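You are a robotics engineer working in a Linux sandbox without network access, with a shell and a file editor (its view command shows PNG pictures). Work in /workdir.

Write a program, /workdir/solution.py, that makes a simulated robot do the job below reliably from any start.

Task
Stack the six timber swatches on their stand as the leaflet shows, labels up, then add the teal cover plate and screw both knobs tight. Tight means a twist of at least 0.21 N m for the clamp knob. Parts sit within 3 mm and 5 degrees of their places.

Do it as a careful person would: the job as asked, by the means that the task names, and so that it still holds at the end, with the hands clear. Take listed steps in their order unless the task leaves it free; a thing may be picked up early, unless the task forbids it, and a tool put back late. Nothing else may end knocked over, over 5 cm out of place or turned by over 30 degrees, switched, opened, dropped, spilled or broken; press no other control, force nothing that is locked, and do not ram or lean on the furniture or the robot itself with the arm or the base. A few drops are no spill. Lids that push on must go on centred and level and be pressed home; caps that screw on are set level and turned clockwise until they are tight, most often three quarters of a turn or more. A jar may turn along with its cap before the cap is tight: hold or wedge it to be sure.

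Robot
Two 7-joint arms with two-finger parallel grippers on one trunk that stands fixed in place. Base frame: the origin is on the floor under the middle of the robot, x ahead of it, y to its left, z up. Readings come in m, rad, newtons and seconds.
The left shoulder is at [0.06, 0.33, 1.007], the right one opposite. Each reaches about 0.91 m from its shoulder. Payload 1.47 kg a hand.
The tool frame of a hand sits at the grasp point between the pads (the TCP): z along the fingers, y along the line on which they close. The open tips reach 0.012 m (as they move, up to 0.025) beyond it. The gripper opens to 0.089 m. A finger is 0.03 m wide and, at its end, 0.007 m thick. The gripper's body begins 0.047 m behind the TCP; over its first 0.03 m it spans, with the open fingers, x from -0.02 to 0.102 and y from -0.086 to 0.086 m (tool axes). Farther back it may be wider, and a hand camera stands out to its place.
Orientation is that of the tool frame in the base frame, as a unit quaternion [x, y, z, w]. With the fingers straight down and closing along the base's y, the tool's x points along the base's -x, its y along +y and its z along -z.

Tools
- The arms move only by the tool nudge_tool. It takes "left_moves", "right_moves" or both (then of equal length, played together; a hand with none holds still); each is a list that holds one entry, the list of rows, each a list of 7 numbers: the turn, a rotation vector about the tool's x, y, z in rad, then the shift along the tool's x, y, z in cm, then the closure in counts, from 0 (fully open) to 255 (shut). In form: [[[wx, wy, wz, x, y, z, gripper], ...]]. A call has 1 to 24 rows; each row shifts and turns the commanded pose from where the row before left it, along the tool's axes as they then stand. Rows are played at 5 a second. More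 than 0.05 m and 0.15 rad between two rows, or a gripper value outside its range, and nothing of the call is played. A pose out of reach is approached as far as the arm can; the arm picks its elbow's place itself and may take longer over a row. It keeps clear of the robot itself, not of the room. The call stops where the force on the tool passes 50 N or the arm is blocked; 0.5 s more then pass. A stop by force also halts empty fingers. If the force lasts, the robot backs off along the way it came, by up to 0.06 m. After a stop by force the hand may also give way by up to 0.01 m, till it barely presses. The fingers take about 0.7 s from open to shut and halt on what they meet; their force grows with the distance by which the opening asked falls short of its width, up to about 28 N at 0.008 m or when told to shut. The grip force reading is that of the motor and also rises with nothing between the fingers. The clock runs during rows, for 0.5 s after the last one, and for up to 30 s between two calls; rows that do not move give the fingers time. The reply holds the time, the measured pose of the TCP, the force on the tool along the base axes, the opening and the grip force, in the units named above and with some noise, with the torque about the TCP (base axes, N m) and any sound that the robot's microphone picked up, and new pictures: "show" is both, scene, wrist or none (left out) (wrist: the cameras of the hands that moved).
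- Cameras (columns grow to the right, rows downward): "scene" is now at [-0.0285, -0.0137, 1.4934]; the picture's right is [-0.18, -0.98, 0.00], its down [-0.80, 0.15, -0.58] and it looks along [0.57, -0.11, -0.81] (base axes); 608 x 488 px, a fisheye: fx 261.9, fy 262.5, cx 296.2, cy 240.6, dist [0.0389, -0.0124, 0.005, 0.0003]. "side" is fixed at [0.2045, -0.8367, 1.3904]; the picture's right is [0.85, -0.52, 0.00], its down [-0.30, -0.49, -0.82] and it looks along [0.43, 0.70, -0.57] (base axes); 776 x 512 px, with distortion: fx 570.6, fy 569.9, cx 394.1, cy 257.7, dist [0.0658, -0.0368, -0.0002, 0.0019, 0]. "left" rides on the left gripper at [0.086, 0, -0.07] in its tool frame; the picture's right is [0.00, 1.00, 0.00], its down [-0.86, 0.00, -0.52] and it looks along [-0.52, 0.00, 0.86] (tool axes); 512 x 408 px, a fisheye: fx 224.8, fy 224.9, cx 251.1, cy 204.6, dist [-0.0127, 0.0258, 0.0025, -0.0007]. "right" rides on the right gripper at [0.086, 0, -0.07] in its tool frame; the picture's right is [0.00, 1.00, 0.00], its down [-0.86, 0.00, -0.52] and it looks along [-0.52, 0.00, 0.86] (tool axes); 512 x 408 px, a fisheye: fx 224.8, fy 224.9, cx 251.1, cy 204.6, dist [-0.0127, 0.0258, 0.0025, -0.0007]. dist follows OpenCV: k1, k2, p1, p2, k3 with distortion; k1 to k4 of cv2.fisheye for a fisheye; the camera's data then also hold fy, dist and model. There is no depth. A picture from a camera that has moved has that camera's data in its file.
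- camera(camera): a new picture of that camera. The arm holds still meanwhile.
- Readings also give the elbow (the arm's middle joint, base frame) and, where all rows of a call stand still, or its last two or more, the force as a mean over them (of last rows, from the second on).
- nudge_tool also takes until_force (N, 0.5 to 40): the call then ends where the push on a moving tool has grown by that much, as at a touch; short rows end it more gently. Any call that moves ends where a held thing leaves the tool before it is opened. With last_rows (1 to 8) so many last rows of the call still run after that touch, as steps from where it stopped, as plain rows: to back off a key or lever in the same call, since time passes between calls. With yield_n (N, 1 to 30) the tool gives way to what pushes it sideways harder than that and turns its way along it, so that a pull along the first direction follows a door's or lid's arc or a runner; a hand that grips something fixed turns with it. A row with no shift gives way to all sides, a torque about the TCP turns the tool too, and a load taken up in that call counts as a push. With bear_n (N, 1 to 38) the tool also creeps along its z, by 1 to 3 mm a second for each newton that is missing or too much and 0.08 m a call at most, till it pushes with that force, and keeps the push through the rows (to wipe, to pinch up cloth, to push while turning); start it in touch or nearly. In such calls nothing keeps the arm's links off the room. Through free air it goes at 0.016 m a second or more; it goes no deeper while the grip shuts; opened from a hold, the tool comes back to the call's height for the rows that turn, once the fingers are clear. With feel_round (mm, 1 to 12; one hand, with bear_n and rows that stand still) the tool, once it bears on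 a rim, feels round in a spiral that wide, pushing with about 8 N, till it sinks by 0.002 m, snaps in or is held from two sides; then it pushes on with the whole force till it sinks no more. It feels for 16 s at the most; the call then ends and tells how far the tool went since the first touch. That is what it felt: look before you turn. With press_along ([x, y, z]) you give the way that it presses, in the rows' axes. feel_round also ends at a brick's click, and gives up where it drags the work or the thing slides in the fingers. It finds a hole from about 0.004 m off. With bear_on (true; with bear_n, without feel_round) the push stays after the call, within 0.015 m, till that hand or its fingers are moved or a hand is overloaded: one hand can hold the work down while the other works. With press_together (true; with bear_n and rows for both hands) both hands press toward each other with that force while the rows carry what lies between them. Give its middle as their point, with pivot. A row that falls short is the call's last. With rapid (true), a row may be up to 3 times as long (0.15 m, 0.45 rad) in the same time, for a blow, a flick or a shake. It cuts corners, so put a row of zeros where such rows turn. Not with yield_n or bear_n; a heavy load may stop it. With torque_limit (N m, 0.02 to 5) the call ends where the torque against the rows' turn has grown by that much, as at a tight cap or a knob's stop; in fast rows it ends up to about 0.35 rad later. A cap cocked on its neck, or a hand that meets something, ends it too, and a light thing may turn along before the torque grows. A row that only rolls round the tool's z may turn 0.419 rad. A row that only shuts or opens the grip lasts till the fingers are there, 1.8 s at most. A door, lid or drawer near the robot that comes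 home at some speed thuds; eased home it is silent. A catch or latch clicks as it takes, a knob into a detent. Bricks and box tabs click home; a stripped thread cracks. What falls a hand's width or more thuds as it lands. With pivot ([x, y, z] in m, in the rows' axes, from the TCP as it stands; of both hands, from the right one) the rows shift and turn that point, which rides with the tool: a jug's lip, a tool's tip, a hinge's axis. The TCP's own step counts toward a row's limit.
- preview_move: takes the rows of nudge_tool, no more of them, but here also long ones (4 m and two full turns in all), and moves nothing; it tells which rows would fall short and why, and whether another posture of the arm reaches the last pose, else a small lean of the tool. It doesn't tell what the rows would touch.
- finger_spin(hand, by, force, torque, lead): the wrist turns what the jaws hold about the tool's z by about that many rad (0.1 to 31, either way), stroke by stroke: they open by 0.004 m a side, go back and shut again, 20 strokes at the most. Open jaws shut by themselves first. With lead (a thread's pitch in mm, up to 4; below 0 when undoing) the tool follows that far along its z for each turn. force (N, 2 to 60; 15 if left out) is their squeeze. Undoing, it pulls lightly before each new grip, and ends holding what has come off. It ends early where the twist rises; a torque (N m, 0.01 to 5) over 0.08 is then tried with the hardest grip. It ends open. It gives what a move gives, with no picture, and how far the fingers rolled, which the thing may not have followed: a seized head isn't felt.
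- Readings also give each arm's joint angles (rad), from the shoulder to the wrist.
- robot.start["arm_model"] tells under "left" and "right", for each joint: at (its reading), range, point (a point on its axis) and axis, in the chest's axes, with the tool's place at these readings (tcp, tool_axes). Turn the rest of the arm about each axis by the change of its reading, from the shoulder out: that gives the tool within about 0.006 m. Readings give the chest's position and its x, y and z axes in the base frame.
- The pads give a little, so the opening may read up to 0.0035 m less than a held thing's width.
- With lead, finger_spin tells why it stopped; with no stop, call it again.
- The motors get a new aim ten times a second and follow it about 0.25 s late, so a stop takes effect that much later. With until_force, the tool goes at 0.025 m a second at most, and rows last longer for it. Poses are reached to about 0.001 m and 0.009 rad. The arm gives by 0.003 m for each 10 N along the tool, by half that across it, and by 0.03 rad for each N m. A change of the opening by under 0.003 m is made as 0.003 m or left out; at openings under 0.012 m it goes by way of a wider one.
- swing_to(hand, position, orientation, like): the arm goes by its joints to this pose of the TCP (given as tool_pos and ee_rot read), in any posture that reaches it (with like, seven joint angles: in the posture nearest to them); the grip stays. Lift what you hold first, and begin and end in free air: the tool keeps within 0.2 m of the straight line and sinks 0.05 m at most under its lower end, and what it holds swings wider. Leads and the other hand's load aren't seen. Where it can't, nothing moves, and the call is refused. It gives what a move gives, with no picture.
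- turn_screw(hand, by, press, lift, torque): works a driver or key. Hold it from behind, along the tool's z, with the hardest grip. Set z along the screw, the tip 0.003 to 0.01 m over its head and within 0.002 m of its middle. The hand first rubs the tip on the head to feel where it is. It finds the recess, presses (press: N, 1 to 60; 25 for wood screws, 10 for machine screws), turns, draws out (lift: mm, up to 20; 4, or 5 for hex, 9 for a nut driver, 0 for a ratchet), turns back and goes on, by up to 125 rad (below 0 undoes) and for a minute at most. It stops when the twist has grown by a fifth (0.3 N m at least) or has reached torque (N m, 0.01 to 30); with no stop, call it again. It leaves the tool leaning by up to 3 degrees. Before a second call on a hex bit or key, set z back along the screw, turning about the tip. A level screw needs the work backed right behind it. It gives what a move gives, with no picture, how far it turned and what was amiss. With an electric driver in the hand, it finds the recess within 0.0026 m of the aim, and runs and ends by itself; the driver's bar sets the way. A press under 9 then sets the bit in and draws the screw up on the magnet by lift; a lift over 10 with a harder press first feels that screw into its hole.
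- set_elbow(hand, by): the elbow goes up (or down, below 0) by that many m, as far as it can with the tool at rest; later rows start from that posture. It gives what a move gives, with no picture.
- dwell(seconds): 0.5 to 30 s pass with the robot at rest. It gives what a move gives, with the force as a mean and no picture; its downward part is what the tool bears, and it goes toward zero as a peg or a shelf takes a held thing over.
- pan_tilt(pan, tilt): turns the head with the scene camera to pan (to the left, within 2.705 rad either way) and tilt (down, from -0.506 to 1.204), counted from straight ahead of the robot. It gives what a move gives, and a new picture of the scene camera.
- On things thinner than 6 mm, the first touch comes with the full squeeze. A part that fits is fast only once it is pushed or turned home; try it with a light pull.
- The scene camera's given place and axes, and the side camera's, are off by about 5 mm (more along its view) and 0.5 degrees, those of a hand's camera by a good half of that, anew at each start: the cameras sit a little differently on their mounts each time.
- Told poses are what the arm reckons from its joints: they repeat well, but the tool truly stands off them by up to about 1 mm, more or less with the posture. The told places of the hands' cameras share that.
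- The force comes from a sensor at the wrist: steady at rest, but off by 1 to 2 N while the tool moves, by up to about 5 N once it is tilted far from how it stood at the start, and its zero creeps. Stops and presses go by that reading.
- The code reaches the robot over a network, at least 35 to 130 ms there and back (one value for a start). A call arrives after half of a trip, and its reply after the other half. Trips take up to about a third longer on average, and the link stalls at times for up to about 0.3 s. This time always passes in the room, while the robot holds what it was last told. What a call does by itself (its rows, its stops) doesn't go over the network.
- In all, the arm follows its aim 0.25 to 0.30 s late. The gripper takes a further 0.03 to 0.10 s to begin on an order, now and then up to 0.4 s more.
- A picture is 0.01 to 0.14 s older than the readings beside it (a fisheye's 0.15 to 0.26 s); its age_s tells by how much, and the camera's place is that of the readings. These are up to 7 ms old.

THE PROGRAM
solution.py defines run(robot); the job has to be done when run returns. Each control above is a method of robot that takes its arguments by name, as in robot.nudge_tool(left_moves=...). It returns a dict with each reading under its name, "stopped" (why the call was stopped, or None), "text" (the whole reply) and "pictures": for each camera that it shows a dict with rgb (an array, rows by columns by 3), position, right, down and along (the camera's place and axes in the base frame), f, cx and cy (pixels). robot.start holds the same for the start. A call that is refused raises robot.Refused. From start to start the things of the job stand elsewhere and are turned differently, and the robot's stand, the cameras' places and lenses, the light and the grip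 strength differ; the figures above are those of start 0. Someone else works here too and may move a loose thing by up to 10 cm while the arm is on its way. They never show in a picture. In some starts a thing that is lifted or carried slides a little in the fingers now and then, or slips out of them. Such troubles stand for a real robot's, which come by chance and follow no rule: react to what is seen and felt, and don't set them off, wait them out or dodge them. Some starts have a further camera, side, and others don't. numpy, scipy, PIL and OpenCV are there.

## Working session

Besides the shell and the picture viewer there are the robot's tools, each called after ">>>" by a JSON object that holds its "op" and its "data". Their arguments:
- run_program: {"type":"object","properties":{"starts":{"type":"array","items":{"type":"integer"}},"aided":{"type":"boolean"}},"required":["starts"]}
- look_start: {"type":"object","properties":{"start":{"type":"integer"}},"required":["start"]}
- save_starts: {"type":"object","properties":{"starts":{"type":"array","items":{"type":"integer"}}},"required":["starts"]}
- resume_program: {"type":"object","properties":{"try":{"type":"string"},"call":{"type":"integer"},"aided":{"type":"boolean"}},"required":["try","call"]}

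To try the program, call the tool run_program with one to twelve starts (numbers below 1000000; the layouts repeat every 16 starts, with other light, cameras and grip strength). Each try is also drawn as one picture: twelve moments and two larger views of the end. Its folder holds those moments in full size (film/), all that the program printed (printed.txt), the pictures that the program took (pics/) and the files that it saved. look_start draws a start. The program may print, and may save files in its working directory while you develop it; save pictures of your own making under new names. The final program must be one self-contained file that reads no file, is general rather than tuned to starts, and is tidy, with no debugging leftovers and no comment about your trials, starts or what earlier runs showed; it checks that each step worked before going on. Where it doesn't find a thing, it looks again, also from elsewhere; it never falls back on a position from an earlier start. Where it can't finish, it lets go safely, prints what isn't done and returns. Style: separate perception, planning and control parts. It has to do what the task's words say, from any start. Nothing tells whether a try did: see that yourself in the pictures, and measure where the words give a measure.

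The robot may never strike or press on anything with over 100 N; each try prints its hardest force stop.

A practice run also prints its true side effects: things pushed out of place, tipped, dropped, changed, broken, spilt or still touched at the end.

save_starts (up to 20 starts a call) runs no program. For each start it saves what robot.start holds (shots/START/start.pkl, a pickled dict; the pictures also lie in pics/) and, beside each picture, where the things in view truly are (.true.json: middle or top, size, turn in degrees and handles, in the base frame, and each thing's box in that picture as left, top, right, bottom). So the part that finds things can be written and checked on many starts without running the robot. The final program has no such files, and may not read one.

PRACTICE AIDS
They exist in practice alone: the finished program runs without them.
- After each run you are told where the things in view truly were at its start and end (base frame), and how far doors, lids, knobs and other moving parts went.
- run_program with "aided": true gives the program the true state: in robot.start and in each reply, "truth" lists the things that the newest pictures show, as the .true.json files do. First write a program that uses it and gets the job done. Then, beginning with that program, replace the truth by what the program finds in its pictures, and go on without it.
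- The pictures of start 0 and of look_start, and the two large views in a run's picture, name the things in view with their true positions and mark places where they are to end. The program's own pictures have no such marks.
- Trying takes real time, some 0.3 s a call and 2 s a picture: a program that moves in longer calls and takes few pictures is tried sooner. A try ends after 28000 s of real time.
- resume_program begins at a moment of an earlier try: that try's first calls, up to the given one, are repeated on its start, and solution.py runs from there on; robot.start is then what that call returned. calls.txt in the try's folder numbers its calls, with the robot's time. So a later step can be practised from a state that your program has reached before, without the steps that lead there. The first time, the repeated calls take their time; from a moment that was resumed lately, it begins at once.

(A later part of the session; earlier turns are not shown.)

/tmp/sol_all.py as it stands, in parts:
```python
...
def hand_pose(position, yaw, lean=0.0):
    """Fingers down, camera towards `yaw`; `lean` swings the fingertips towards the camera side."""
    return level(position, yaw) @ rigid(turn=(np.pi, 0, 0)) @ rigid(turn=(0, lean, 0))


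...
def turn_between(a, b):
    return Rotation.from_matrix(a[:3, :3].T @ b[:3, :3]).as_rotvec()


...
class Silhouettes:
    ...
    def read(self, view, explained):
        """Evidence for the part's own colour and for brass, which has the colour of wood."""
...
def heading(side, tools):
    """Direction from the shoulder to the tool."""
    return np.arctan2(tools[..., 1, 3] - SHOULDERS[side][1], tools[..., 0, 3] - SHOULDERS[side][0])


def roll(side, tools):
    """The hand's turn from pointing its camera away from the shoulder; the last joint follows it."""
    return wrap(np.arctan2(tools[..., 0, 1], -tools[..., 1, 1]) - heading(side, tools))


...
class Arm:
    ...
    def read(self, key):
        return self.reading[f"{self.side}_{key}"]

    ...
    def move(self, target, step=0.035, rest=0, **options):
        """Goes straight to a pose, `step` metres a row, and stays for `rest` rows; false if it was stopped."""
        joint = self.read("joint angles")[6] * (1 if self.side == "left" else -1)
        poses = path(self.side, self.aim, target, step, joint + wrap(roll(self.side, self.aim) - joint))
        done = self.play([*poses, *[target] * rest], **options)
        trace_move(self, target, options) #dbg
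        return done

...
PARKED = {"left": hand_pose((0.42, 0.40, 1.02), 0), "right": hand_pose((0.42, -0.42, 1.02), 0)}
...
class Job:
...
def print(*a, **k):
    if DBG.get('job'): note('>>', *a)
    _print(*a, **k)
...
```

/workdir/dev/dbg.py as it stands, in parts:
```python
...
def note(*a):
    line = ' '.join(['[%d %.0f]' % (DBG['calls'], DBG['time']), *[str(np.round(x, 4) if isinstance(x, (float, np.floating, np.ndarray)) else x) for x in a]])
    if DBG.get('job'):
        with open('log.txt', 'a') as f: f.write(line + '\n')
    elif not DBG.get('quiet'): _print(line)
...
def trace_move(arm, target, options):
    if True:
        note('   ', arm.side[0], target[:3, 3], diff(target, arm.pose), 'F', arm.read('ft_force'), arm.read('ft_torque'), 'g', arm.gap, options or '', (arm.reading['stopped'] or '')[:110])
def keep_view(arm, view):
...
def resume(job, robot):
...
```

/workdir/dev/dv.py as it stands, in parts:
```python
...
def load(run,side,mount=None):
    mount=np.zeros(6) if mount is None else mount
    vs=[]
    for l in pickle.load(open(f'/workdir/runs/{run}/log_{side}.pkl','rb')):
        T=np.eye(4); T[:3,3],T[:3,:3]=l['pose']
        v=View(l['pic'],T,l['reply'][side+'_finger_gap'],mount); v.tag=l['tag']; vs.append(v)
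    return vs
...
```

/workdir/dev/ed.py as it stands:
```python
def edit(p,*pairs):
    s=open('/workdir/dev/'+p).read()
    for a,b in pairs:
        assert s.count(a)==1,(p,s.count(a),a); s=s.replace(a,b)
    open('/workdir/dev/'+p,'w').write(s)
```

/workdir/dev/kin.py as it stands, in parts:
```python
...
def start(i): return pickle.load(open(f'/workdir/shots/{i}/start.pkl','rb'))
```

```bash
cd /workdir/runs/018_start202; awk '{n=substr($1,2)+0} n>=138 && n<=160' log.txt | cut -c1-230; echo ......; awk '{n=substr($1,2)+0} n>=440 && n<=480' log.txt | cut -c1-250
```

```text
[138 267]     l [0.5699 0.0747 0.8829] d(-0.4 -0.3 0.1|1 1 0) F [-0.2, -0.3, -0.6] [0.05, -0.04, 0.0] g 0.0639  
[139 270]     l [0.42 0.4  1.02] d(-2.2 0.7 -0.8|-2 4 -4) F [-0.3, -0.2, -0.3] [0.03, -0.04, -0.01] g 0.0639  
[140 272]     r [0.5689 0.0895 0.8829] d(-72.9 51.0 12.2|-3 11 349) F [0.2, 0.0, 0.4] [-0.02, 0.02, -0.01] g 0.0636  
[141 273]     r [0.5689 0.0895 0.8438] d(-72.6 51.6 12.6|-0 9 350) F [0.0, 0.4, 1.0] [-0.05, 0.0, -0.01] g 0.0636  
[142 274] confirm teak d(-0.1 -0.4 1.0|-0 0 0) hole:32/1.00 holeE:8/1.00 mark:11/1.00 side:111/0.99 T(0.5 -0.5 -0.5)
[143 275]     r [0.5693 0.0895 0.7928] d(-72.0 52.0 12.3|0 9 350) F [0.4, 0.2, 0.8] [-0.03, 0.04, -0.01] g 0.0636  
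[144 276] still teak d(-0.0 -0.4 -0.0|-0 -0 -0) 0.94 1.00
[145 278]     r [0.5693 0.0895 0.7648] d(-72.2 51.8 -7.6|0 9 350) F [0.5, 0.0, 1.4] [-0.03, 0.1, 0.0] g 0.0639 {'until_force': 4} stopped in row 4 (right hand): the force on the tool changed by as much as was asked; the commanded 
[146 278]     r [0.6267 0.0215 0.8224] d(0.3 -0.9 0.4|0 0 0) F [0.3, 0.0, 0.3] [-0.01, 0.03, 0.0] g 0.0636  
[146 278] >> Setback: the fingers missed the teak.
[147 280]     r [0.6267 0.0215 0.8829] d(-0.8 0.1 10.1|0 3 0) F [0.2, 0.4, 0.5] [-0.06, 0.05, 0.01] g 0.0636  
[148 281]     r [0.547  0.0559 0.9   ] d(-0.7 0.4 10.3|-6 4 2) F [0.7, -0.1, 0.6] [0.01, 0.1, -0.01] g 0.0636  
[150 284] found teak [0.5699 0.0744 0.7523] T(-0.1 -0.6 -0.5)
[151 285]     r [0.5687 0.0893 0.8829] d(-21.8 -12.8 0.2|-3 3 583) F [0.4, -0.4, 0.8] [0.05, 0.05, -0.01] g 0.0636  
[152 286]     r [0.5687 0.0893 0.8442] d(-21.4 -12.8 -0.1|-3 3 583) F [0.1, 0.0, 0.7] [0.01, 0.0, 0.0] g 0.0636  
[153 287] confirm teak d(-0.2 -0.3 0.1|0 -0 -1) hole:26/1.00 holeE:2/1.00 mark:11/1.00 side:40/1.00 T(0.2 -0.8 -0.5)
[154 288]     r [0.569  0.0891 0.7923] d(-21.0 -13.6 -0.4|-3 3 582) F [0.1, -0.1, 0.6] [0.01, 0.02, 0.0] g 0.0636  
[155 290] still teak d(0.1 -0.3 0.1|-0 -0 0) 1.00 1.00
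[156 291]     r [0.569  0.0891 0.7643] d(-21.0 -12.8 -7.6|-7 1 583) F [0.2, 0.4, 1.4] [0.0, 0.01, 0.0] g 0.0636 {'until_force': 4} stopped in row 6 (right hand): the force on the tool changed by as much as was asked; the commanded
[157 292]     r [0.5576 0.0674 0.8219] d(-0.4 0.4 0.5|5 3 -1) F [0.5, 0.4, 0.2] [-0.05, 0.07, 0.0] g 0.0636  
[157 292] >> Setback: the fingers missed the teak.
[158 293]     r [0.5576 0.0674 0.8829] d(0.3 0.4 -0.5|5 3 -1) F [0.2, 0.4, 0.3] [-0.08, 0.03, 0.0] g 0.0636  
[159 295]     r [0.5467 0.0555 0.9   ] d(-0.5 0.5 -0.3|5 4 4) F [0.2, 0.1, 0.1] [-0.01, 0.03, 0.0] g 0.0636  
......
[440 775]     r [ 0.5681 -0.1364  0.9   ] d(0.8 0.3 -0.1|2 0 2) F [0.5, -0.4, 0.5] [0.05, 0.1, -0.02] g 0.0  
[443 780]     r [ 0.5989 -0.1556  0.9   ] d(-0.2 1.0 0.5|0 -3 -3) F [0.2, -0.3, 0.3] [0.03, 0.05, -0.02] g 0.0887  
[445 786]     r [ 0.5783 -0.1016  0.9   ] d(0.4 -0.7 0.2|-2 -4 7) F [0.3, -0.5, 0.6] [0.08, 0.06, -0.02] g 0.0887  
[446 787] on studs? cedar d(0.3 -0.8 -10.1|44 -191 -14) hole:18/0.94 mark:33/0.07 side:97/0.34
[446 787] guess cedar [ 0.6001 -0.1235  0.7562] 6.1149 3
[446 787] fallen fit cedar d(1.0 -0.0 -5.2|3020 8 -73) hole:96/1.00 holeE:30/1.00 labelE:30/1.00 side:180/0.92
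[446 787] found fallen cedar [ 0.6004 -0.1247  0.7511] 178.1704 T(-0.5 0.2 -82.0)
[446 787] move cedar right lean 20.0189 x 0.0076 to [0.5719 0.0679 0.8321] -75.5639 tilt 71.5891 hand 90.3914
[447 796]     r [ 0.601  -0.1332  0.8829] d(0.2 -0.1 0.1|-2 -6 2) F [0.2, -0.2, 0.6] [0.0, 0.05, -0.01] g 0.0636  
[448 797]     r [ 0.601  -0.1332  0.8595] d(-0.4 -0.4 0.3|3 1 4) F [0.0, 0.3, 0.5] [-0.04, 0.01, -0.02] g 0.0636  
[449 798] fallen fit cedar d(-0.1 0.5 -11.5|-3128 -7 -2) hole:32/1.00 holeE:10/1.00 mark:11/1.00 side:72/0.97
[450 799]     r [ 0.6002 -0.1331  0.8075] d(-0.0 -1.2 -0.3|4 -0 5) F [0.8, 0.1, 0.9] [-0.06, 0.11, 0.02] g 0.0636  
[452 802]     r [ 0.5997 -0.133   0.7795] d(-0.3 -0.9 0.2|4 -1 3) F [0.4, -0.2, 0.5] [0.0, 0.07, 0.0] g 0.0636 {'until_force': 4} 
[453 803]     r [ 0.5997 -0.133   0.7795] d(-0.2 -1.0 0.1|4 -1 3) F [0.4, -0.2, 0.4] [0.01, 0.07, 0.01] g 0.0636  
[454 804]     r [ 0.5997 -0.133   0.7795] d(-0.2 -0.0 0.1|4 -1 3) F [0.4, -0.1, 0.3] [0.0, 0.07, 0.0] g 0.0636  
[455 806] gripped cedar 0.05 [0.4, -0.3, 0.4] d(-0.2 -0.0 0.0|4 -1 3)
[456 807]     r [ 0.5997 -0.133   0.8095] d(-0.2 0.6 0.4|4 -1 3) F [-0.2, 0.0, -0.2] [-0.01, -0.01, -0.03] g 0.05  
[457 808]     r [ 0.5997 -0.133   0.8738] d(-0.5 0.7 0.4|3 1 5) F [0.3, -0.2, -0.3] [0.03, 0.06, 0.01] g 0.05  
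[459 816]     r [0.5634 0.0395 0.8738] d(0.6 -0.1 0.5|-2 3 0) F [0.8, -0.9, 1.3] [-0.23, 0.02, 0.1] g 0.05  
[460 818]     r [0.5634 0.0395 0.8598] d(-0.4 -0.1 -0.5|-4 1 2) F [1.0, -0.9, 1.4] [-0.24, 0.04, 0.12] g 0.05  stopped in row 1 (right hand): the arm was blocked; the commanded pose is now the measured one
[461 819]     r [0.5631 0.0391 0.8994] d(-0.6 -0.7 -0.3|0 -2 -0) F [0.7, -0.9, 2.0] [-0.32, 0.05, 0.07] g 0.05  
[461 819] >> Setback: the right hand was stopped on its way.
[462 820]     r [0.5631 0.0391 0.9044] d(-0.1 -0.6 0.1|2 -0 -0) F [1.0, -0.8, 1.7] [-0.29, 0.05, 0.12] g 0.05  
[464 823]     r [0.5538 0.0389 0.8598] d(0.3 -0.8 -0.5|-2 -1 -2) F [0.6, -1.1, 1.4] [-0.26, 0.01, 0.08] g 0.05  
[465 824]     r [0.5538 0.0389 0.8598] d(-0.1 -0.6 -0.4|-2 -4 1) F [0.7, -0.9, 1.4] [-0.25, 0.01, 0.07] g 0.05  
[467 826]     r [0.5538 0.0389 0.8258] d(35.7 -2.4 0.3|-5 4 -19) F [0.6, -0.8, 1.8] [-0.3, 0.01, 0.05] g 0.05 {'until_force': 3} stopped in row 5 (right hand): the arm was blocked (hand on something outside); the commanded pose is now the 
[469 828]     r [ 0.5472 -0.0319  0.9317] d(-0.8 -0.3 -0.7|-1 -1 -1) F [0.8, -0.9, 1.9] [-0.26, 0.01, 0.09] g 0.0639  
[470 832]     r [0.54   0.0487 0.9   ] d(-6.5 9.5 -2.8|31 199 -76) F [0.2, 0.1, 0.3] [-0.04, 0.05, -0.01] g 0.0639  
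[473 837]     r [0.5752 0.0397 0.9   ] d(6.2 -28.4 -3.0|-126 184 959) F [0.4, -0.1, 0.7] [-0.01, 0.09, -0.01] g 0.0887  
[476 842]     r [0.5394 0.0851 0.9   ] d(36.7 38.1 -3.6|95 273 -2386) F [0.1, 0.0, 0.2] [-0.01, 0.04, -0.01] g 0.0887  
[477 842] on studs? cedar d(-0.2 -0.9 -9.7|33 -176 7) hole:30/0.87 mark:22/0.71 side:48/0.48
[477 842] guess cedar [ 0.531  -0.0093  0.754 ] 3.347 3
[477 842] fallen fit cedar d(-1.4 2.0 -9.0|-3083 -3 -41) hole:96/1.00 holeE:20/0.65 labelE:25/1.00 side:144/1.00
[477 842] found fallen cedar [ 0.5336 -0.008   0.7451] 173.2612 T(-0.1 0.1 -87.0)
[477 842] move cedar right lean 21.0341 x 0.0075 to [0.5578 0.0431 0.8285] -92.8525 tilt 70.0 hand 88.9193
[478 849]     r [ 0.5211 -0.0145  0.8829] d(-51.4 -27.3 0.9|265 9 2931) F [0.3, -0.2, 0.7] [0.01, 0.05, 0.0] g 0.0639  
[479 850]     r [ 0.5211 -0.0145  0.85  ] d(-63.8 -30.2 -24.2|264 10 2929) F [0.1, -0.1, 0.6] [-0.01, 0.05, -0.01] g 0.0639  
[480 851] fallen fit cedar d(-0.4 0.2 -0.8|-22 -5 2) hole:32/1.00 labelE:6/1.00 side:55/0.98
```

```bash
cd /workdir/runs/018_start202; ls | grep -v '^view_\|^cp_' | head -20; sed -n '136,143p;457,478p' calls.txt | cut -c1-420
```

```text
calls.txt
film
film.png
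log.txt
pics
printed.txt
solution.py
136 265.4 s nudge_tool
137 266.4 s nudge_tool
138 267.4 s nudge_tool
139 270.4 s nudge_tool
140 271.9 s nudge_tool
141 272.9 s nudge_tool
142 273.9 s nudge_tool
143 275.0 s nudge_tool
457 808.1 s nudge_tool
458 813.5 s nudge_tool
459 816.5 s nudge_tool
460 817.6 s nudge_tool
461 818.6 s nudge_tool
462 819.5 s nudge_tool
463 820.5 s nudge_tool
464 822.7 s nudge_tool
465 823.5 s nudge_tool
466 824.5 s nudge_tool
467 826.0 s nudge_tool
468 827.0 s nudge_tool
469 828.4 s nudge_tool
470 832.5 s nudge_tool
471 833.8 s nudge_tool
472 835.0 s nudge_tool
473 836.8 s nudge_tool
474 837.8 s nudge_tool
475 840.3 s nudge_tool
476 841.5 s nudge_tool
477 842.5 s nudge_tool
478 849.3 s nudge_tool
```

```bash
cd /workdir/dev; python - <<'E'
import pickle, numpy as np
s=pickle.load(open('/workdir/shots/0/start.pkl','rb'))
print(s.keys())
import pprint
pprint.pprint(s['arm_model'],width=200)
print(s['text'][:3000])
E
cat /workdir/dev/xlib.py | head -80; cat build.py
```

```text
dict_keys(['stopped', 'text', 'time', 'left_tool_pos', 'left_ee_rot', 'left_ft_force', 'left_ft_torque', 'left_finger_gap', 'left_finger_force', 'left_joint angles', 'left_elbow', 'right_tool_pos', 'right_ee_rot', 'right_ft_force', 'right_ft_torque', 'right_finger_gap', 'right_finger_force', 'right_joint angles', 'right_elbow', 'chest position', 'chest axes', 'head pan, tilt', 'pictures', 'arm_model'])
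{'left': {'at': [1.07285, -0.47682, -0.40509, 2.09562, -0.18221, 1.49069, -2.41972],
          'axis': [[0.0, 0.0, -1.0], [0.8786, 0.4776, 0.0], [0.2192, -0.4032, -0.8885], [0.6402, 0.7466, -0.1809], [-0.747, 0.66, 0.0801], [0.6621, 0.7494, -0.0002], [0.0002, 0.0, 1.0]],
          'point': [[0.06, 0.33, 0.0], [0.06, 0.33, 0.0], [-0.0042, 0.4481, 0.2603], [0.0344, 0.4204, 0.2825], [0.3042, 0.2008, 0.331], [0.3042, 0.2008, 0.331], [0.3611, 0.1505, 0.234]],
          'range': [[-3.05433, 3.05433], [-2.02458, 2.05949], [-3.05433, 3.05433], [-0.05236, 3.15905], [-3.05433, 3.05433], [-1.65806, 3.10669], [-3.05433, 3.05433]],
          'slides': [False, False, False, False, False, False, False],
          'tcp': [0.3611, 0.1505, 0.0842],
          'tool_axes': [[-1.0, 0.0018, 0.0002], [0.0018, 1.0, 0.0], [-0.0002, 0.0, -1.0]]},
 'right': {'at': [1.42558, -0.47002, -0.85992, 2.13314, -0.36076, 1.34286, -2.43281],
           'axis': [[0.0, 0.0, 1.0], [-0.9895, 0.1447, 0.0], [-0.0655, -0.4482, 0.8915], [-0.5479, 0.7629, 0.3433], [0.7405, 0.6332, -0.2254], [-0.65, 0.7599, -0.0006], [0.0009, -0.0001, -1.0]],
           'point': [[0.06, -0.33, 0.0], [0.06, -0.33, 0.0], [0.0408, -0.4613, 0.2612], [0.0846, -0.4369, 0.2767], [0.3684, -0.2301, 0.2702], [0.3684, -0.2301, 0.2702], [0.4262, -0.1807, 0.1733]],
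           'range': [[-3.05433, 3.05433], [-2.02458, 2.05949], [-3.05433, 3.05433], [-0.05236, 3.15905], [-3.05433, 3.05433], [-1.65806, 3.10669], [-3.05433, 3.05433]],
           'slides': [False, False, False, False, False, False, False],
           'tcp': [0.4264, -0.1807, 0.0235],
           'tool_axes': [[-1.0, 0.0012, -0.0009], [0.0012, 1.0, -0.0001], [0.0009, -0.0001, -1.0]]}}
time: 0.0
left_tool_pos: [0.3609, 0.1502, 1.0913]
left_ee_rot: [0.001, 1.0, 0.0, 0.0]
left_ft_force: [0.0, 0.0, 0.0]
left_ft_torque: [0.0, 0.0, 0.0]
left_finger_gap: 0.0888
left_finger_force: 0.1
left_joint angles: [1.073, -0.476, -0.405, 2.096, -0.182, 1.491, -2.419]
left_elbow: [0.0351, 0.4199, 1.2891]
right_tool_pos: [0.4262, -0.1808, 1.0305]
right_ee_rot: [0.001, 1.0, 0.0, 0.001]
right_ft_force: [0.0, 0.0, 0.0]
right_ft_torque: [0.0, 0.0, 0.0]
right_finger_gap: 0.0888
right_finger_force: 0.0
right_joint angles: [1.426, -0.469, -0.86, 2.133, -0.361, 1.342, -2.433]
right_elbow: [0.084, -0.437, 1.284]
chest position: [-0.0001, 0.0002, 1.0072]
chest axes: [[1.0, -0.0004, 0.0], [0.0004, 1.0, 0.0], [0.0, 0.0, 1.0]]
head pan, tilt: [-0.185, 0.951]
import numpy as np, pickle, time, os
from scipy.spatial.transform import Rotation as Rot
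np.set_printoptions(precision=4, suppress=True, linewidth=200)
def wrap(a): return (a+np.pi)%(2*np.pi)-np.pi
def ori(yaw, tilt=0.0):
    x=np.array([np.cos(yaw),np.sin(yaw),0]); z=np.array([0,0,-1.]); y=np.cross(z,x)
    return np.stack([x,y,z],1)@Rot.from_rotvec([0,tilt,0]).as_matrix()
def ext(g): return .0253-.055+np.sqrt(.055**2-((g-.018)/2)**2)
def counts(g): return float(np.clip(255*(1-g/.0888),0,255))
D=np.radians
class H:
    def __init__(s,robot,side):
        s.r=robot; s.side=side; s.last=robot.start; s.sync(); s.grip=0; s.log=[]
        s.sh=np.array([.06,.33 if side=='left' else -.33])
    def sync(s): s.p,s.R=s.meas()
    def meas(s): return np.array(s.last[s.side+'_tool_pos']),Rot.from_quat(s.last[s.side+'_ee_rot']).as_matrix()
    def head(s,p): return np.arctan2(p[1]-s.sh[1],p[0]-s.sh[0])
    def rows(s,p,R,step=.04,rstep=.14):
        yaw=lambda M: np.arctan2(-M[0,1]*-1,-M[1,1])
        y0,y1=yaw(s.R),yaw(R)
        q7=s.last[s.side+'_joint angles'][6]*(1 if s.side=='left' else -1)
        rel0=q7+wrap(y0-s.head(s.p)-q7); rel1=wrap(y1-s.head(p))
        dy=(s.head(p)+rel1)-(s.head(s.p)+rel0)
        w=Rot.from_matrix((Rot.from_rotvec([0,0,dy]).as_matrix()@s.R).T@R).as_rotvec()
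        n=max(1,int(np.ceil(max(np.linalg.norm(p-s.p)/step,(abs(dy)+np.linalg.norm(w))/rstep))))
        out=[]; Rc=s.R.copy()
        for i in range(1,n+1):
            Rn=Rot.from_rotvec([0,0,dy*i/n]).as_matrix()@s.R@Rot.from_rotvec(w*i/n).as_matrix()
            out.append([*Rot.from_matrix(Rc.T@Rn).as_rotvec(),*(100*Rc.T@(p-s.p)/n),s.grip]); Rc=Rn
        return [[float(v) for v in r] for r in out]
    def play(s,rows,**kw):
        for i in range(0,len(rows),24):
            s.last=s.r.nudge_tool(**{s.side+'_moves':[rows[i:i+24]]},**kw)
            if s.last['stopped']: break
        return s.last
    def rep(s,tag):
        mp,mR=s.meas(); L=s.last; k=s.side
        print(tag,s.p,'e',((mp-s.p)*1000).round(1),(Rot.from_matrix(s.R.T@mR).as_rotvec()*1000).round(0),'F',L[k+'_ft_force'],L[k+'_ft_torque'],'g',L[k+'_finger_gap'],L[k+'_finger_force'],'t',L['time'],(L['stopped'] or '')[:90],{a:b for a,b in L.items() if 'sound' in a or 'hear' in a})
    def go(s,p,R=None,step=.04,gap=None,tag='go',still=0,**kw):
        p=np.array(p,float); R=s.R if R is None else R
        if gap is not None: s.grip=counts(gap)
        s.play(s.rows(p,R,step)+[[0,0,0,0,0,0,s.grip]]*still,**kw)
        s.p,s.R=p,R
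        if tag: s.rep(tag)
        if s.last['stopped']: s.sync()
        return s.last
    def up(s,dz,**kw): return s.go(s.p+[0,0,dz],**kw)
    def jaw(s,gap,**kw): return s.go(s.p,gap=gap,tag='jaw',**kw)
    def snap(s,tag=''):
        r=s.go(s.p,tag=None,still=1,show='wrist'); p=r['pictures'][s.side]
        s.log.append(dict(tag=tag,pic=p,pose=s.meas(),reply={k:v for k,v in r.items() if k!='pictures'}))
        pickle.dump(s.log,open(f'log_{s.side}.pkl','wb'))
        return r
def things(reply,name): return [t for t in reply['truth'] if name in t['name']]
"""build.py final | dev [verbose] [resume=path] [extra=file]"""
import sys, os, re
d='/workdir/dev/'
src=''.join(open(d+f).read() for f in sorted(os.listdir(d)) if re.match(r'p\d.*\.py$',f))
if sys.argv[1]=='final':
    src=''.join(l for l in src.splitlines(True) if not l.rstrip().endswith('#dbg'))
else:
    o=dict(a.split('=') if '=' in a else (a,True) for a in sys.argv[2:])
    src+=open(d+'dbg.py').read()+'\nVERBOSE=%r\nRESUME=%r\n'%(bool(o.get('verbose')),o.get('resume'))
    src+='CHAOS=%s\n'%o.get('chaos',0)
    if 'extra' in o: src+=open(d+o['extra']).read()
compile(src,'solution.py','exec'); open('/workdir/solution.py','w').write(src); print(len(src.splitlines()),'lines')
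```

```bash
cd /workdir/dev; python - <<'E'
from ed import edit
edit('dbg.py',("""(arm.reading['stopped'] or '')[:110])""","""'q', np.round(arm.read('joint angles'), 1).tolist(), (arm.reading['stopped'] or '')[:110])
        if not arm.reading['stopped'] and 'bear_n' not in options and (np.linalg.norm((target - arm.pose)[:3, 3]) > .008 or np.linalg.norm(turn_between(target, arm.pose)) > .05):
            note('SHORT', ' | '.join(l for l in arm.reading['text'].splitlines() if not l.startswith(('left_', 'right_', 'chest', 'head', 'time'))), [k for k in arm.reading if not k.startswith(('left_', 'right_'))])"""))
E
cat > x8.py <<'E'
_work = Job.work
def work(self):
    global MOST_STEPS
    MOST_STEPS = 3
    try: _work(self)
    except Unfinished: pass
Job.work = work
E
ls /workdir/runs/018_start202/cp_* | head -12; python build.py dev resume=/workdir/runs/018_start202/cp_0138.pkl extra=x8.py
```

```text
/workdir/runs/018_start202/cp_0019.pkl
/workdir/runs/018_start202/cp_0031.pkl
/workdir/runs/018_start202/cp_0037.pkl
/workdir/runs/018_start202/cp_0041.pkl
/workdir/runs/018_start202/cp_0060.pkl
/workdir/runs/018_start202/cp_0073.pkl
/workdir/runs/018_start202/cp_0075.pkl
/workdir/runs/018_start202/cp_0103.pkl
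/workdir/runs/018_start202/cp_0117.pkl
/workdir/runs/018_start202/cp_0137.pkl
/workdir/runs/018_start202/cp_0146.pkl
/workdir/runs/018_start202/cp_0150.pkl
2033 lines
```

```bash
cd /workdir/dev; python build.py dev resume=/workdir/runs/018_start202/cp_0137.pkl extra=x8.py; sed -i 's/MOST_STEPS = 3/MOST_STEPS = 1/' x8.py; python build.py dev resume=/workdir/runs/018_start202/cp_0137.pkl extra=x8.py
```

```text
2033 lines
2033 lines
```

>>> {"op": "resume_program", "data": {"try": "018_start202", "call": 137, "aided": true}}

```text
start 202: the program ran to its end; ended at 283 s after 11 calls; force stops 0; side effects: none; picture: runs/019_start202/film.png
truly, at the start (base frame, m): swatch stand middle [0.735, -0.116, 0.793], turned -93.0 degrees; ipe swatch middle [0.675, -0.4, 0.746], turned -6.0 degrees; teak swatch middle [0.696, 0.076, 0.746], turned 4.0 degrees; cedar swatch middle [0.816, -0.518, 0.746], turned -16.0 degrees; oak swatch middle [0.698, 0.282, 0.746], turned -30.0 degrees; larch swatch middle [0.688, 0.158, 0.746], turned -2.0 degrees; pine swatch middle [0.641, -0.307, 0.746], turned 5.0 degrees; cover plate middle [0.59, -0.065, 0.744], turned -103.0 degrees; clamp knob middle [0.644, -0.153, 0.748], turned -103.0 degrees; clamp knob middle [0.571, -0.216, 0.748], turned -75.0 degrees
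truly, at the end (base frame, m): swatch stand middle [0.694, -0.127, 0.793], turned -85.0 degrees; ipe swatch middle [0.693, -0.125, 0.759], turned -85.0 degrees; teak swatch middle [0.57, 0.075, 0.746], turned 95.0 degrees; cedar swatch middle [0.816, -0.518, 0.746], turned -16.0 degrees; oak swatch middle [0.698, 0.282, 0.746], turned -30.0 degrees; larch swatch middle [0.688, 0.158, 0.746], turned -2.0 degrees; pine swatch middle [0.641, -0.307, 0.746], turned 5.0 degrees; cover plate middle [0.567, -0.126, 0.744], turned -103.0 degrees; clamp knob middle [0.757, -0.288, 0.748], turned -102.0 degrees; clamp knob middle [0.571, -0.216, 0.748], turned -75.0 degrees
Setback: the fingers missed the teak.
Not done: the teak is not on the stand; the cedar is not on the stand; the oak is not on the stand; the larch is not on the stand; the pine is not on the stand; the cover is not on the stand; the first knob is not on the stand; the second knob is not on the stand.
```

```bash
cd /workdir/runs/019_start202; cut -c1-900 log.txt
```

```text
[138 267]     l [0.5696 0.0754 0.8829] d(-0.1 0.2 0.3|0 0 0) F [-0.2, -0.2, -0.7] [0.04, -0.03, 0.0] g 0.0639  q [0.4, 0.4, 0.0, 1.7, -0.0, 1.0, 2.1] 
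[139 271]     l [0.42 0.4  1.02] d(-1.1 1.4 0.2|2 2 -4) F [0.0, -0.3, 0.0] [0.04, 0.0, -0.01] g 0.0639  q [0.1, -0.4, -0.3, 2.3, -0.1, 1.3, -0.1] 
[140 272]     r [0.5689 0.0895 0.8829] d(-87.6 60.4 -8.1|-0 3 367) F [0.5, 0.1, 0.5] [-0.01, 0.06, 0.0] g 0.0636  q [3.1, -1.3, -1.6, 1.1, -1.3, 1.7, -0.3] 
[140 272] SHORT right hand out of reach, approached as far as the arm can: row 3 (row 3: joint 1 at its end (1 is at the shoulder); short by 0.008 m and 0.035 rad) | right joints allow a turn about the tool's z of: [3.316, -2.793] ['stopped', 'text', 'time', 'right hand out of reach, approached as far as the arm can', "right joints allow a turn about the tool's z of", 'chest position', 'chest axes', 'head pan, tilt', 'truth', 'pictures']
[141 273]     r [0.5689 0.0895 0.8438] d(-88.1 60.0 -8.6|-0 3 369) F [0.4, -0.2, 0.9] [0.03, 0.04, 0.0] g 0.0636  q [3.0, -1.3, -1.6, 1.1, -1.3, 1.6, -0.3] 
[141 273] SHORT right joints allow a turn about the tool's z of: [3.316, -2.793] ['stopped', 'text', 'time', "right joints allow a turn about the tool's z of", 'chest position', 'chest axes', 'head pan, tilt', 'truth', 'pictures']
[142 274] confirm teak d(0.1 -0.2 0.7|-0 0 -0) hole:32/1.00 holeE:7/1.00 mark:11/1.00 side:117/1.00 T(0.3 -0.3 -0.6)
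[143 275]     r [0.5691 0.0896 0.7925] d(-87.3 60.1 -8.9|2 4 368) F [0.2, 0.3, 0.6] [-0.05, 0.01, -0.01] g 0.0636  q [3.0, -1.4, -1.7, 1.2, -1.4, 1.5, -0.3] 
[143 275] SHORT right joints allow a turn about the tool's z of: [3.316, -2.793] ['stopped', 'text', 'time', "right joints allow a turn about the tool's z of", 'chest position', 'chest axes', 'head pan, tilt', 'truth', 'pictures']
[144 276] still teak d(-0.1 -0.3 0.2|-0 -0 -0) 0.97 1.00
[145 278]     r [0.5691 0.0896 0.7645] d(-87.5 61.1 -21.0|-3 3 368) F [-0.1, -0.1, 1.8] [-0.03, 0.01, -0.01] g 0.0639 {'until_force': 4} q [3.0, -1.4, -1.7, 1.2, -1.4, 1.5, -0.3] stopped in row 6 (right hand): the force on the tool changed by as much as was asked; the commanded pose now l
[146 279]     r [0.6367 0.0071 0.8355] d(-0.8 -0.8 0.9|4 1 0) F [0.4, 0.2, 0.4] [-0.05, 0.04, -0.01] g 0.0636  q [3.0, -1.4, -1.7, 1.1, -1.3, 1.6, -0.3] 
[146 279] >> Setback: the fingers missed the teak.
[147 280]     r [0.6367 0.0071 0.8829] d(-0.2 -0.5 0.5|3 2 0) F [0.6, -0.3, -0.1] [0.03, 0.08, 0.0] g 0.0636  q [3.1, -1.3, -1.6, 1.1, -1.3, 1.6, -0.3] 
[148 283]     r [ 0.42 -0.42  1.02] d(-1.2 0.3 0.8|-0 -2 -0) F [0.3, -0.2, 0.5] [0.02, 0.04, 0.0] g 0.0636  q [1.4, -1.3, -1.0, 2.2, -1.0, 1.9, 0.6] 
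[148 283] >> Not done: the teak is not on the stand; the cedar is not on the stand; the oak is not on the stand; the larch is not on the stand; the pine is not on the stand; the cover is not on the stand; the first knob is not on the stand; the second knob is not on the stand.
```

```bash
cd /workdir/dev; cp -r /workdir/dev /tmp/dev_bak3; mkdir -p old3; cp p*.py dbg.py old3/; cat > x9.py <<'E'
def run(robot):
    job = Job(robot); job = resume(job, robot)
    arm = job.right
    def swing(arm, target):
        sign = 1 if arm.side == 'right' else -1
        like = [sign * heading(arm.side, target), 0, 0, 1.9, 0, 1.3, -sign * roll(arm.side, target)]
        arm.reading = arm.robot.swing_to(hand=arm.side, position=target[:3, 3].tolist(), orientation=Rotation.from_matrix(target[:3, :3]).as_quat().tolist(), like=[float(x) for x in like])
        arm.aim = target
        trace_move(arm, target, {}); note(arm.reading['text'].replace('\n', ' | ')[:100], [k for k in arm.reading if not k.startswith(('left_', 'right_'))])
    note(arm.read('joint angles'))
    swing(arm, PARKED['right'])
    swing(job.arms['left'], PARKED['left'])
    for rep in range(2):
        for x, y, z, yaw, lean in [(.56, -.42, .96, 0, 25), (.66, -.16, .9, 110, 0), (.66, -.16, .9, -110, 0), (.57, .09, .88, 95, 0), (.57, .09, .88, -90, 0), (.55, -.6, .88, 60, 0), (.55, -.6, .88, -150, 0), (.8, -.5, .88, -16, 36), (.7, -.15, .88, -85, 0), (.53, -.3, .9, 0, 0), (.6, -.3, .92, 0, 90), (.6, -.2, .9, 30, 0), (.6, -.1, .95, 60, 90), (.55, -.1, .9, 0, -20), (.42, -.42, 1.02, 0, 0)]:
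            arm.move(hand_pose((x, y, z), np.radians(yaw), np.radians(lean)))
            note('   roll', roll('right', arm.pose), 'elbow', arm.read('elbow'))
E
python build.py dev extra=x9.py
```

```text
2042 lines
```

>>> {"op": "run_program", "data": {"starts": [202], "aided": true}}

```text
start 202: the program ran to its end; ended at 126 s after 37 calls; force stops 0; side effects: none; picture: runs/020_start202/film.png
truly, at the start (base frame, m): swatch stand middle [0.735, -0.116, 0.793], turned -93.0 degrees; ipe swatch middle [0.675, -0.4, 0.746], turned -6.0 degrees; teak swatch middle [0.696, 0.076, 0.746], turned 4.0 degrees; cedar swatch middle [0.816, -0.518, 0.746], turned -16.0 degrees; oak swatch middle [0.698, 0.282, 0.746], turned -30.0 degrees; larch swatch middle [0.688, 0.158, 0.746], turned -2.0 degrees; pine swatch middle [0.641, -0.307, 0.746], turned 5.0 degrees; cover plate middle [0.59, -0.065, 0.744], turned -103.0 degrees; clamp knob middle [0.644, -0.153, 0.748], turned -103.0 degrees; clamp knob middle [0.571, -0.216, 0.748], turned -75.0 degrees
truly, at the end (base frame, m): swatch stand middle [0.735, -0.116, 0.793], turned -93.0 degrees; ipe swatch middle [0.675, -0.4, 0.746], turned -6.0 degrees; teak swatch middle [0.696, 0.076, 0.746], turned 4.0 degrees; cedar swatch middle [0.816, -0.518, 0.746], turned -16.0 degrees; oak swatch middle [0.698, 0.282, 0.746], turned -30.0 degrees; larch swatch middle [0.688, 0.158, 0.746], turned -2.0 degrees; pine swatch middle [0.641, -0.307, 0.746], turned 5.0 degrees; cover plate middle [0.59, -0.065, 0.744], turned -103.0 degrees; clamp knob middle [0.644, -0.153, 0.748], turned -103.0 degrees; clamp knob middle [0.571, -0.216, 0.748], turned -75.0 degrees
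```

```bash
cd /workdir/runs/020_start202; cut -c1-260 log.txt | sed -E 's/F \[[^]]*\] \[[^]]*\] g [0-9.]+//'
```

```text
[0 0] [1.435, -0.499, -0.831, 2.046, -0.365, 1.456, -2.428]
[1 3]     r [ 0.42 -0.42  1.02] d(-0.3 0.7 0.3|2 2 4)   q [-0.2, -0.4, -0.0, 2.2, -0.0, 1.3, -0.2] 
[1 3] time: 3.2 | left_tool_pos: [0.3815, 0.0886, 1.1021] | left_ee_rot: [0.0, 1.0, 0.0, 0.0] | left_ft_fo ['stopped', 'text', 'time', 'chest position', 'chest axes', 'head pan, tilt', 'truth', 'pictures']
[2 7]     l [0.42 0.4  1.02] d(0.3 -0.2 -0.2|2 2 -2)   q [-0.2, -0.4, -0.0, 2.3, -0.0, 1.3, -0.2] 
[2 7] time: 6.6 | left_tool_pos: [0.4203, 0.4002, 1.0202] | left_ee_rot: [1.0, 0.001, 0.001, -0.001] | lef ['stopped', 'text', 'time', 'chest position', 'chest axes', 'head pan, tilt', 'truth', 'pictures']
[3 8]     r [ 0.56 -0.42  0.96] d(-0.2 0.1 0.0|-2 -1 -2)   q [-0.2, -0.1, -0.0, 2.3, 0.2, 0.5, -0.3] 
[3 8]    roll 0.1799 elbow [0.079, -0.3348, 1.3039]
[4 12]     r [ 0.66 -0.16  0.9 ] d(-0.0 0.3 0.1|-1 -2 1)   q [0.1, 0.6, 0.2, 1.4, -0.1, 1.1, -1.6] 
[4 12]    roll 1.6429 elbow [0.2629, -0.2931, 1.2221]
[6 19]     r [ 0.66 -0.16  0.9 ] d(-0.5 0.1 0.6|-3 0 -1)   q [0.6, 0.6, -0.4, 1.4, 0.3, 1.2, 2.0] 
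[6 19]    roll -2.1958 elbow [0.247, -0.2312, 1.217]
[8 25]     r [0.57 0.09 0.88] d(0.4 0.2 1.0|-4 -2 -2)   q [0.5, 0.8, 0.2, 1.2, -0.2, 1.2, -0.9] 
[8 25]    roll 0.9707 elbow [0.2598, -0.197, 1.183]
[9 31]     r [0.57 0.09 0.88] d(-0.5 -0.2 0.8|-0 -3 3)   q [0.9, 0.8, -0.3, 1.2, 0.2, 1.2, 2.1] 
[9 31]    roll -2.2629 elbow [0.2249, -0.154, 1.182]
[10 36]     r [ 0.55 -0.6   0.88] d(0.2 -1.9 0.6|-3 1 3)   q [-0.2, 0.4, -0.4, 1.8, 0.2, 1.0, -1.7] 
[10 36]    roll 1.5478 elbow [0.2131, -0.377, 1.258]
[12 44]     r [ 0.55 -0.6   0.88] d(2.4 1.0 0.5|-2 -1 8)   q [0.3, 0.6, -1.0, 1.8, 0.6, 1.1, 1.7] 
[12 44]    roll -2.1196 elbow [0.2552, -0.312, 1.231]
[13 49]     r [ 0.8  -0.5   0.88] d(-1.3 1.1 0.4|-4 0 -0)   q [-0.0, 0.8, -0.2, 1.5, 0.3, 0.3, -0.1] 
[13 49]    roll -0.0545 elbow [0.2979, -0.35, 1.1851]
[14 52]     r [ 0.7  -0.15  0.88] d(0.6 0.1 0.4|-3 -0 1)   q [0.6, 0.8, -0.6, 1.2, 0.4, 1.3, 1.6] 
[14 52]    roll -1.7578 elbow [0.2809, -0.2112, 1.1679]
[15 55]     r [ 0.53 -0.3   0.9 ] d(-1.2 -0.1 0.6|6 6 -2)   q [0.6, 0.1, -0.5, 2.2, 0.1, 0.9, 0.0] 
[15 55]    roll -0.0621 elbow [0.134, -0.3128, 1.295]
[16 60]     r [ 0.6  -0.3   0.92] d(-0.8 0.5 -0.9|-6 0 0)   q [-2.3, -1.0, 2.3, 2.5, 0.3, -1.5, 0.7] 
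[16 60]    roll -0.0603 elbow [0.261, -0.1538, 1.139]
[17 63]     r [ 0.6 -0.2  0.9] d(0.0 0.7 0.5|-4 1 8)   q [-2.7, -1.2, 2.2, 0.7, -2.3, -1.6, 2.6] 
[17 63]    roll 0.2806 elbow [0.3289, -0.2399, 1.0979]
[18 67]     r [ 0.6  -0.1   0.95] d(0.4 -0.1 0.5|-9 0 0)   q [-2.7, -0.9, 2.7, 2.0, -0.9, -1.6, 0.5] 
[18 67]    roll 0.6353 elbow [0.3029, -0.249, 1.1579]
[19 71]     r [ 0.55 -0.1   0.9 ] d(4.3 0.5 -9.3|-30 316 -168)   q [-2.5, -1.2, 2.1, 0.6, -2.2, -1.6, 3.1] 
[19 71] SHORT right hand out of reach, approached as far as the arm can: row 19 (row 19: joint 6, 7 at its end (1 is at the shoulder); short by 0.001 m and 0.07 rad) | right joints allow a turn about the tool's z of: [0.0, -6.283] ['stopped', 'text', 'time', '
[19 71]    roll -0.2622 elbow [0.309, -0.192, 1.094]
[20 74]     r [ 0.42 -0.42  1.02] d(32.3 22.7 40.3|34 316 -165)   q [-2.3, -0.3, 1.6, 2.0, -2.5, -1.0, 2.1] 
[20 74] SHORT right joints allow a turn about the tool's z of: [1.396, -5.411] ['stopped', 'text', 'time', "right joints allow a turn about the tool's z of", 'chest position', 'chest axes', 'head pan, tilt', 'truth', 'pictures']
[20 74]    roll 0.4473 elbow [0.158, -0.2931, 1.286]
[21 76]     r [ 0.56 -0.42  0.96] d(40.6 -1.5 11.8|99 311 -139)   q [-2.7, -0.4, 2.1, 2.0, -1.8, -0.8, 1.6] 
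[21 76] SHORT right joints allow a turn about the tool's z of: [1.571, -4.712] ['stopped', 'text', 'time', "right joints allow a turn about the tool's z of", 'chest position', 'chest axes', 'head pan, tilt', 'truth', 'pictures']
[21 76]    roll 0.3315 elbow [0.1952, -0.3141, 1.2719]
[22 80]     r [ 0.66 -0.16  0.9 ] d(-6.6 1.0 -43.1|-317 -18 -11)   q [-2.8, -1.2, 2.2, 0.4, -2.2, -1.4, 1.3] 
[22 80] SHORT right hand out of reach, approached as far as the arm can: row 16 (row 16: the arm is stretched; short by 0.008 m and 0.052 rad) | right joints allow a turn about the tool's z of: [1.92, -4.189] ['stopped', 'text', 'time', 'right hand out of reac
[22 80]    roll 1.6685 elbow [0.3359, -0.2632, 1.0959]
[24 84]     r [ 0.66 -0.16  0.9 ] d(4.3 -1.6 -43.1|362 98 -1821)   q [-2.5, -1.2, 1.6, 0.7, -1.6, -1.5, 3.1] 
[24 84] SHORT right hand out of reach, approached as far as the arm can: row 1 (row 1: joint 7 at its end (1 is at the shoulder); short by 0.001 m and 0.105 rad) | right joints allow a turn about the tool's z of: [0.0, -6.109] ['stopped', 'text', 'time', 'righ
[24 84]    roll -0.3316 elbow [0.3192, -0.218, 1.0998]
[26 90]     r [0.57 0.09 0.88] d(-389.9 -142.7 37.9|-287 -244 -1820)   q [-2.0, -0.6, 1.7, 2.3, -2.0, -0.8, -1.5] 
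[26 90] SHORT right joints allow a turn about the tool's z of: [4.712, -2.269] ['stopped', 'text', 'time', "right joints allow a turn about the tool's z of", 'chest position', 'chest axes', 'head pan, tilt', 'truth', 'pictures']
[26 90]    roll -2.8373 elbow [0.1809, -0.21, 1.251]
[27 96]     r [0.57 0.09 0.88] d(401.5 107.7 37.6|307 215 -1819)   q [-2.0, -1.0, 1.5, 2.4, -1.7, -1.2, 1.6] 
[27 96] SHORT right joints allow a turn about the tool's z of: [1.396, -5.585] ['stopped', 'text', 'time', "right joints allow a turn about the tool's z of", 'chest position', 'chest axes', 'head pan, tilt', 'truth', 'pictures']
[27 96]    roll 0.2225 elbow [0.2099, -0.1372, 1.1769]
[28 98]     r [ 0.55 -0.6   0.88] d(365.7 -50.8 -40.2|-236 224 -153)   q [-2.9, -1.3, 1.8, 0.4, -1.7, -1.5, 1.8] 
[28 98] SHORT right hand out of reach, approached as far as the arm can: row 8 (row 8: the arm is stretched; short by 0.03 m and 0.105 rad) | right joints allow a turn about the tool's z of: [1.396, -4.712] ['stopped', 'text', 'time', 'right hand out of reach,
[28 98]    roll 1.0613 elbow [0.3472, -0.3111, 1.0849]
[29 103]     r [ 0.55 -0.6   0.88] d(-291.2 227.1 -40.4|90 -313 -157)   q [-2.8, -1.2, 1.8, 0.5, -1.8, -1.5, -0.9] 
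[29 103] SHORT right joints allow a turn about the tool's z of: [4.014, -2.269] ['stopped', 'text', 'time', "right joints allow a turn about the tool's z of", 'chest position', 'chest axes', 'head pan, tilt', 'truth', 'pictures']
[29 103]    roll -2.5916 elbow [0.344, -0.2948, 1.0909]
[30 104]     r [ 0.8  -0.5   0.88] d(-116.8 -202.5 -134.8|-293 -396 2204)   q [-2.8, -1.2, 1.8, 0.5, -1.8, -1.5, -0.9] 
[30 104] SHORT right hand out of reach, approached as far as the arm can: row 1 (row 1: the arm is stretched; short by 0.012 m and 0.105 rad) | right joints allow a turn about the tool's z of: [4.014, -2.094] ['stopped', 'text', 'time', 'right hand out of reac
[30 104]    roll -2.594 elbow [0.3441, -0.2959, 1.09]
[31 104]     r [ 0.7  -0.15  0.88] d(106.8 21.1 -41.5|255 -223 969)   q [-2.8, -1.3, 1.7, 0.5, -1.7, -1.5, -0.9] 
[31 104] SHORT right hand out of reach, approached as far as the arm can: row 1 (row 1: the arm is stretched; short by 0.025 m and 0.087 rad) | right joints allow a turn about the tool's z of: [4.014, -2.269] ['stopped', 'text', 'time', 'right hand out of reac
[31 104]    roll -2.593 elbow [0.3441, -0.2941, 1.0891]
[32 107]     r [ 0.53 -0.3   0.9 ] d(-58.1 -100.0 20.9|245 234 966)   q [-1.7, -1.0, 1.5, 2.2, -1.8, -1.1, -3.0] 
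[32 107] SHORT right joints allow a turn about the tool's z of: [6.109, -1.047] ['stopped', 'text', 'time', "right joints allow a turn about the tool's z of", 'chest position', 'chest axes', 'head pan, tilt', 'truth', 'pictures']
[32 107]    roll -1.2657 elbow [0.1489, -0.1039, 1.1791]
[33 110]     r [ 0.6  -0.3   0.92] d(-15.8 -40.3 -94.7|-968 234 247)   q [-1.5, -2.0, 1.5, 1.8, -2.7, -0.9, -1.3] 
[33 110] SHORT right joints allow a turn about the tool's z of: [4.363, -1.92] ['stopped', 'text', 'time', "right joints allow a turn about the tool's z of", 'chest position', 'chest axes', 'head pan, tilt', 'truth', 'pictures']
[33 110]    roll -1.1196 elbow [0.086, -0.0609, 0.8819]
[34 114]     r [ 0.6 -0.2  0.9] d(-10.9 -1.8 -16.3|96 327 969)   q [-2.4, -0.6, 2.4, 1.5, -2.5, -0.9, -2.9] 
[34 114] SHORT right joints allow a turn about the tool's z of: [6.283, -0.524] ['stopped', 'text', 'time', "right joints allow a turn about the tool's z of", 'chest position', 'chest axes', 'head pan, tilt', 'truth', 'pictures']
[34 114]    roll -0.6605 elbow [0.2381, -0.2289, 1.223]
[35 118]     r [ 0.6  -0.1   0.95] d(44.5 72.4 -21.0|-969 332 -79)   q [-1.5, -1.1, 1.9, 2.2, -2.4, 1.0, -2.5] 
[35 118] SHORT right joints allow a turn about the tool's z of: [6.109, -1.396] ['stopped', 'text', 'time', "right joints allow a turn about the tool's z of", 'chest position', 'chest axes', 'head pan, tilt', 'truth', 'pictures']
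[35 118]    roll -0.2064 elbow [0.0851, -0.0592, 1.1279]
[36 123]     r [ 0.55 -0.1   0.9 ] d(67.0 14.3 -76.5|404 492 765)   q [-2.6, -1.2, 1.9, 0.5, -1.8, -1.5, -2.3] 
[36 123] SHORT right hand out of reach, approached as far as the arm can: row 20 (row 20: the arm is stretched; short by 0.004 m and 0.105 rad) | right joints allow a turn about the tool's z of: [5.411, -0.698] ['stopped', 'text', 'time', 'right hand out of re
[36 123]    roll -1.1718 elbow [0.3271, -0.239, 1.101]
[37 126]     r [ 0.42 -0.42  1.02] d(-130.0 -202.9 107.5|121 498 859)   q [-0.6, -1.0, 0.8, 2.7, -2.4, -0.8, -2.5] 
[37 126] SHORT right joints allow a turn about the tool's z of: [1.396, -1.222] ['stopped', 'text', 'time', "right joints allow a turn about the tool's z of", 'chest position', 'chest axes', 'head pan, tilt', 'truth', 'pictures']
[37 126]    roll -1.272 elbow [-0.109, -0.1712, 1.1941]
```

```bash
cd /workdir/dev; W=175 ./L 018_start200 230 | head -70; echo; W=175 ./L 018_start201 | tail -25
```

```text
[241 466] BLOCKED teak 79.6422 (0, 0)
[246 473] BLOCKED teak 80.0189 [0.0008 0.    ]
[272 515] CHAOS cedar [ 0.636  -0.1066  0.8698] 
[275 518] SLIPPED cedar 0.0 [ 0.6365 -0.1071  0.8906] -82.7057
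[276 519] >> Setback: the cedar slipped out of the fingers.
[283 535] on studs? cedar d(-0.8 -0.3 -0.3|17 -240 -2) hole:48/0.61 mark:33/0.29 side:146/0.37
[283 535] guess cedar [ 0.6433 -0.102   0.7729] 157.8459 3
[283 535] fallen fit cedar d(-4.8 1.0 19.8|-97 -475 -3097) hole:96/1.00 holeE:30/0.99 labelE:30/0.71 side:162/0.97
[283 535] found fallen cedar [ 0.6377 -0.1086  0.7545] 175.5736 T(1.1 -1.6 83.0)
[283 535] >> Stopping: there is no way to get at the cedar.
[284 545] >> Not done: the cedar is not on the stand; the oak is not on the stand; the larch is not on the stand; the pine is not on the stand; the cover is not on the stand; 

[19 45] found stand [ 0.7492 -0.1313  0.7489] T(1.2 -1.3 -0.5)
[19 45] found ipe [ 0.724  -0.3977  0.75  ] T(1.0 -1.7 -0.4)
[19 45] found teak [0.671  0.0894 0.7527] T(1.0 -3.6 -0.2)
[19 45] found oak [0.7711 0.2859 0.752 ] T(2.1 -2.1 0.3)
[19 45] found larch [0.7396 0.1768 0.7522] T(1.6 -3.2 0.2)
[19 45] found pine [ 0.7392 -0.3139  0.7515] T(0.2 -2.9 0.1)
[19 45] found cover [ 0.5919 -0.0562  0.748 ] T(1.9 -3.2 0.1)
[19 45] found first knob [ 0.5923 -0.1604  0.7566] T(2.3 -0.4 -0.3)
[19 45] found second knob [ 0.6236 -0.2275  0.7567] T(1.6 0.5 5.0)
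[19 45] found cedar [ 0.6829 -0.5085  0.7524] T(0.9 -0.5 -0.2)
[19 45] move cover right lean 0.0 x 0.0 to [ 0.5575 -0.275   0.7482] 92.1058 tilt 0.0 hand 0.0
[33 76] CHAOS cover [ 0.586  -0.0886  0.7891] 
[36 79] SLIPPED cover 0.0 [ 0.5856 -0.0889  0.8093] 91.7834
[37 80] >> Setback: the cover slipped out of the fingers.
[41 85] found cover [ 0.5906 -0.0882  0.7489] T(0.6 -0.2 0.3)
[41 85] move cover right lean 0.0013 x 0.0 to [ 0.5575 -0.275   0.7482] 91.324 tilt 0.0 hand 0.0
[88 159] CHAOS ipe [ 0.6211 -0.1654  0.827 ] 
[91 162] SLIPPED ipe 0.0 [ 0.6204 -0.1653  0.8471] -76.102
[92 163] >> Setback: the ipe slipped out of the fingers.
[95 168] found ipe [ 0.637  -0.1664  0.7523] T(-0.0 -0.4 -0.1)
[95 168] >> Stopping: there is no way to get at the ipe.
[96 172] >> Not done: the ipe is not on the stand; the teak is not on the stand; the cedar is not on the stand; the oak is not on the stand; the larch is not on the stand; the
```

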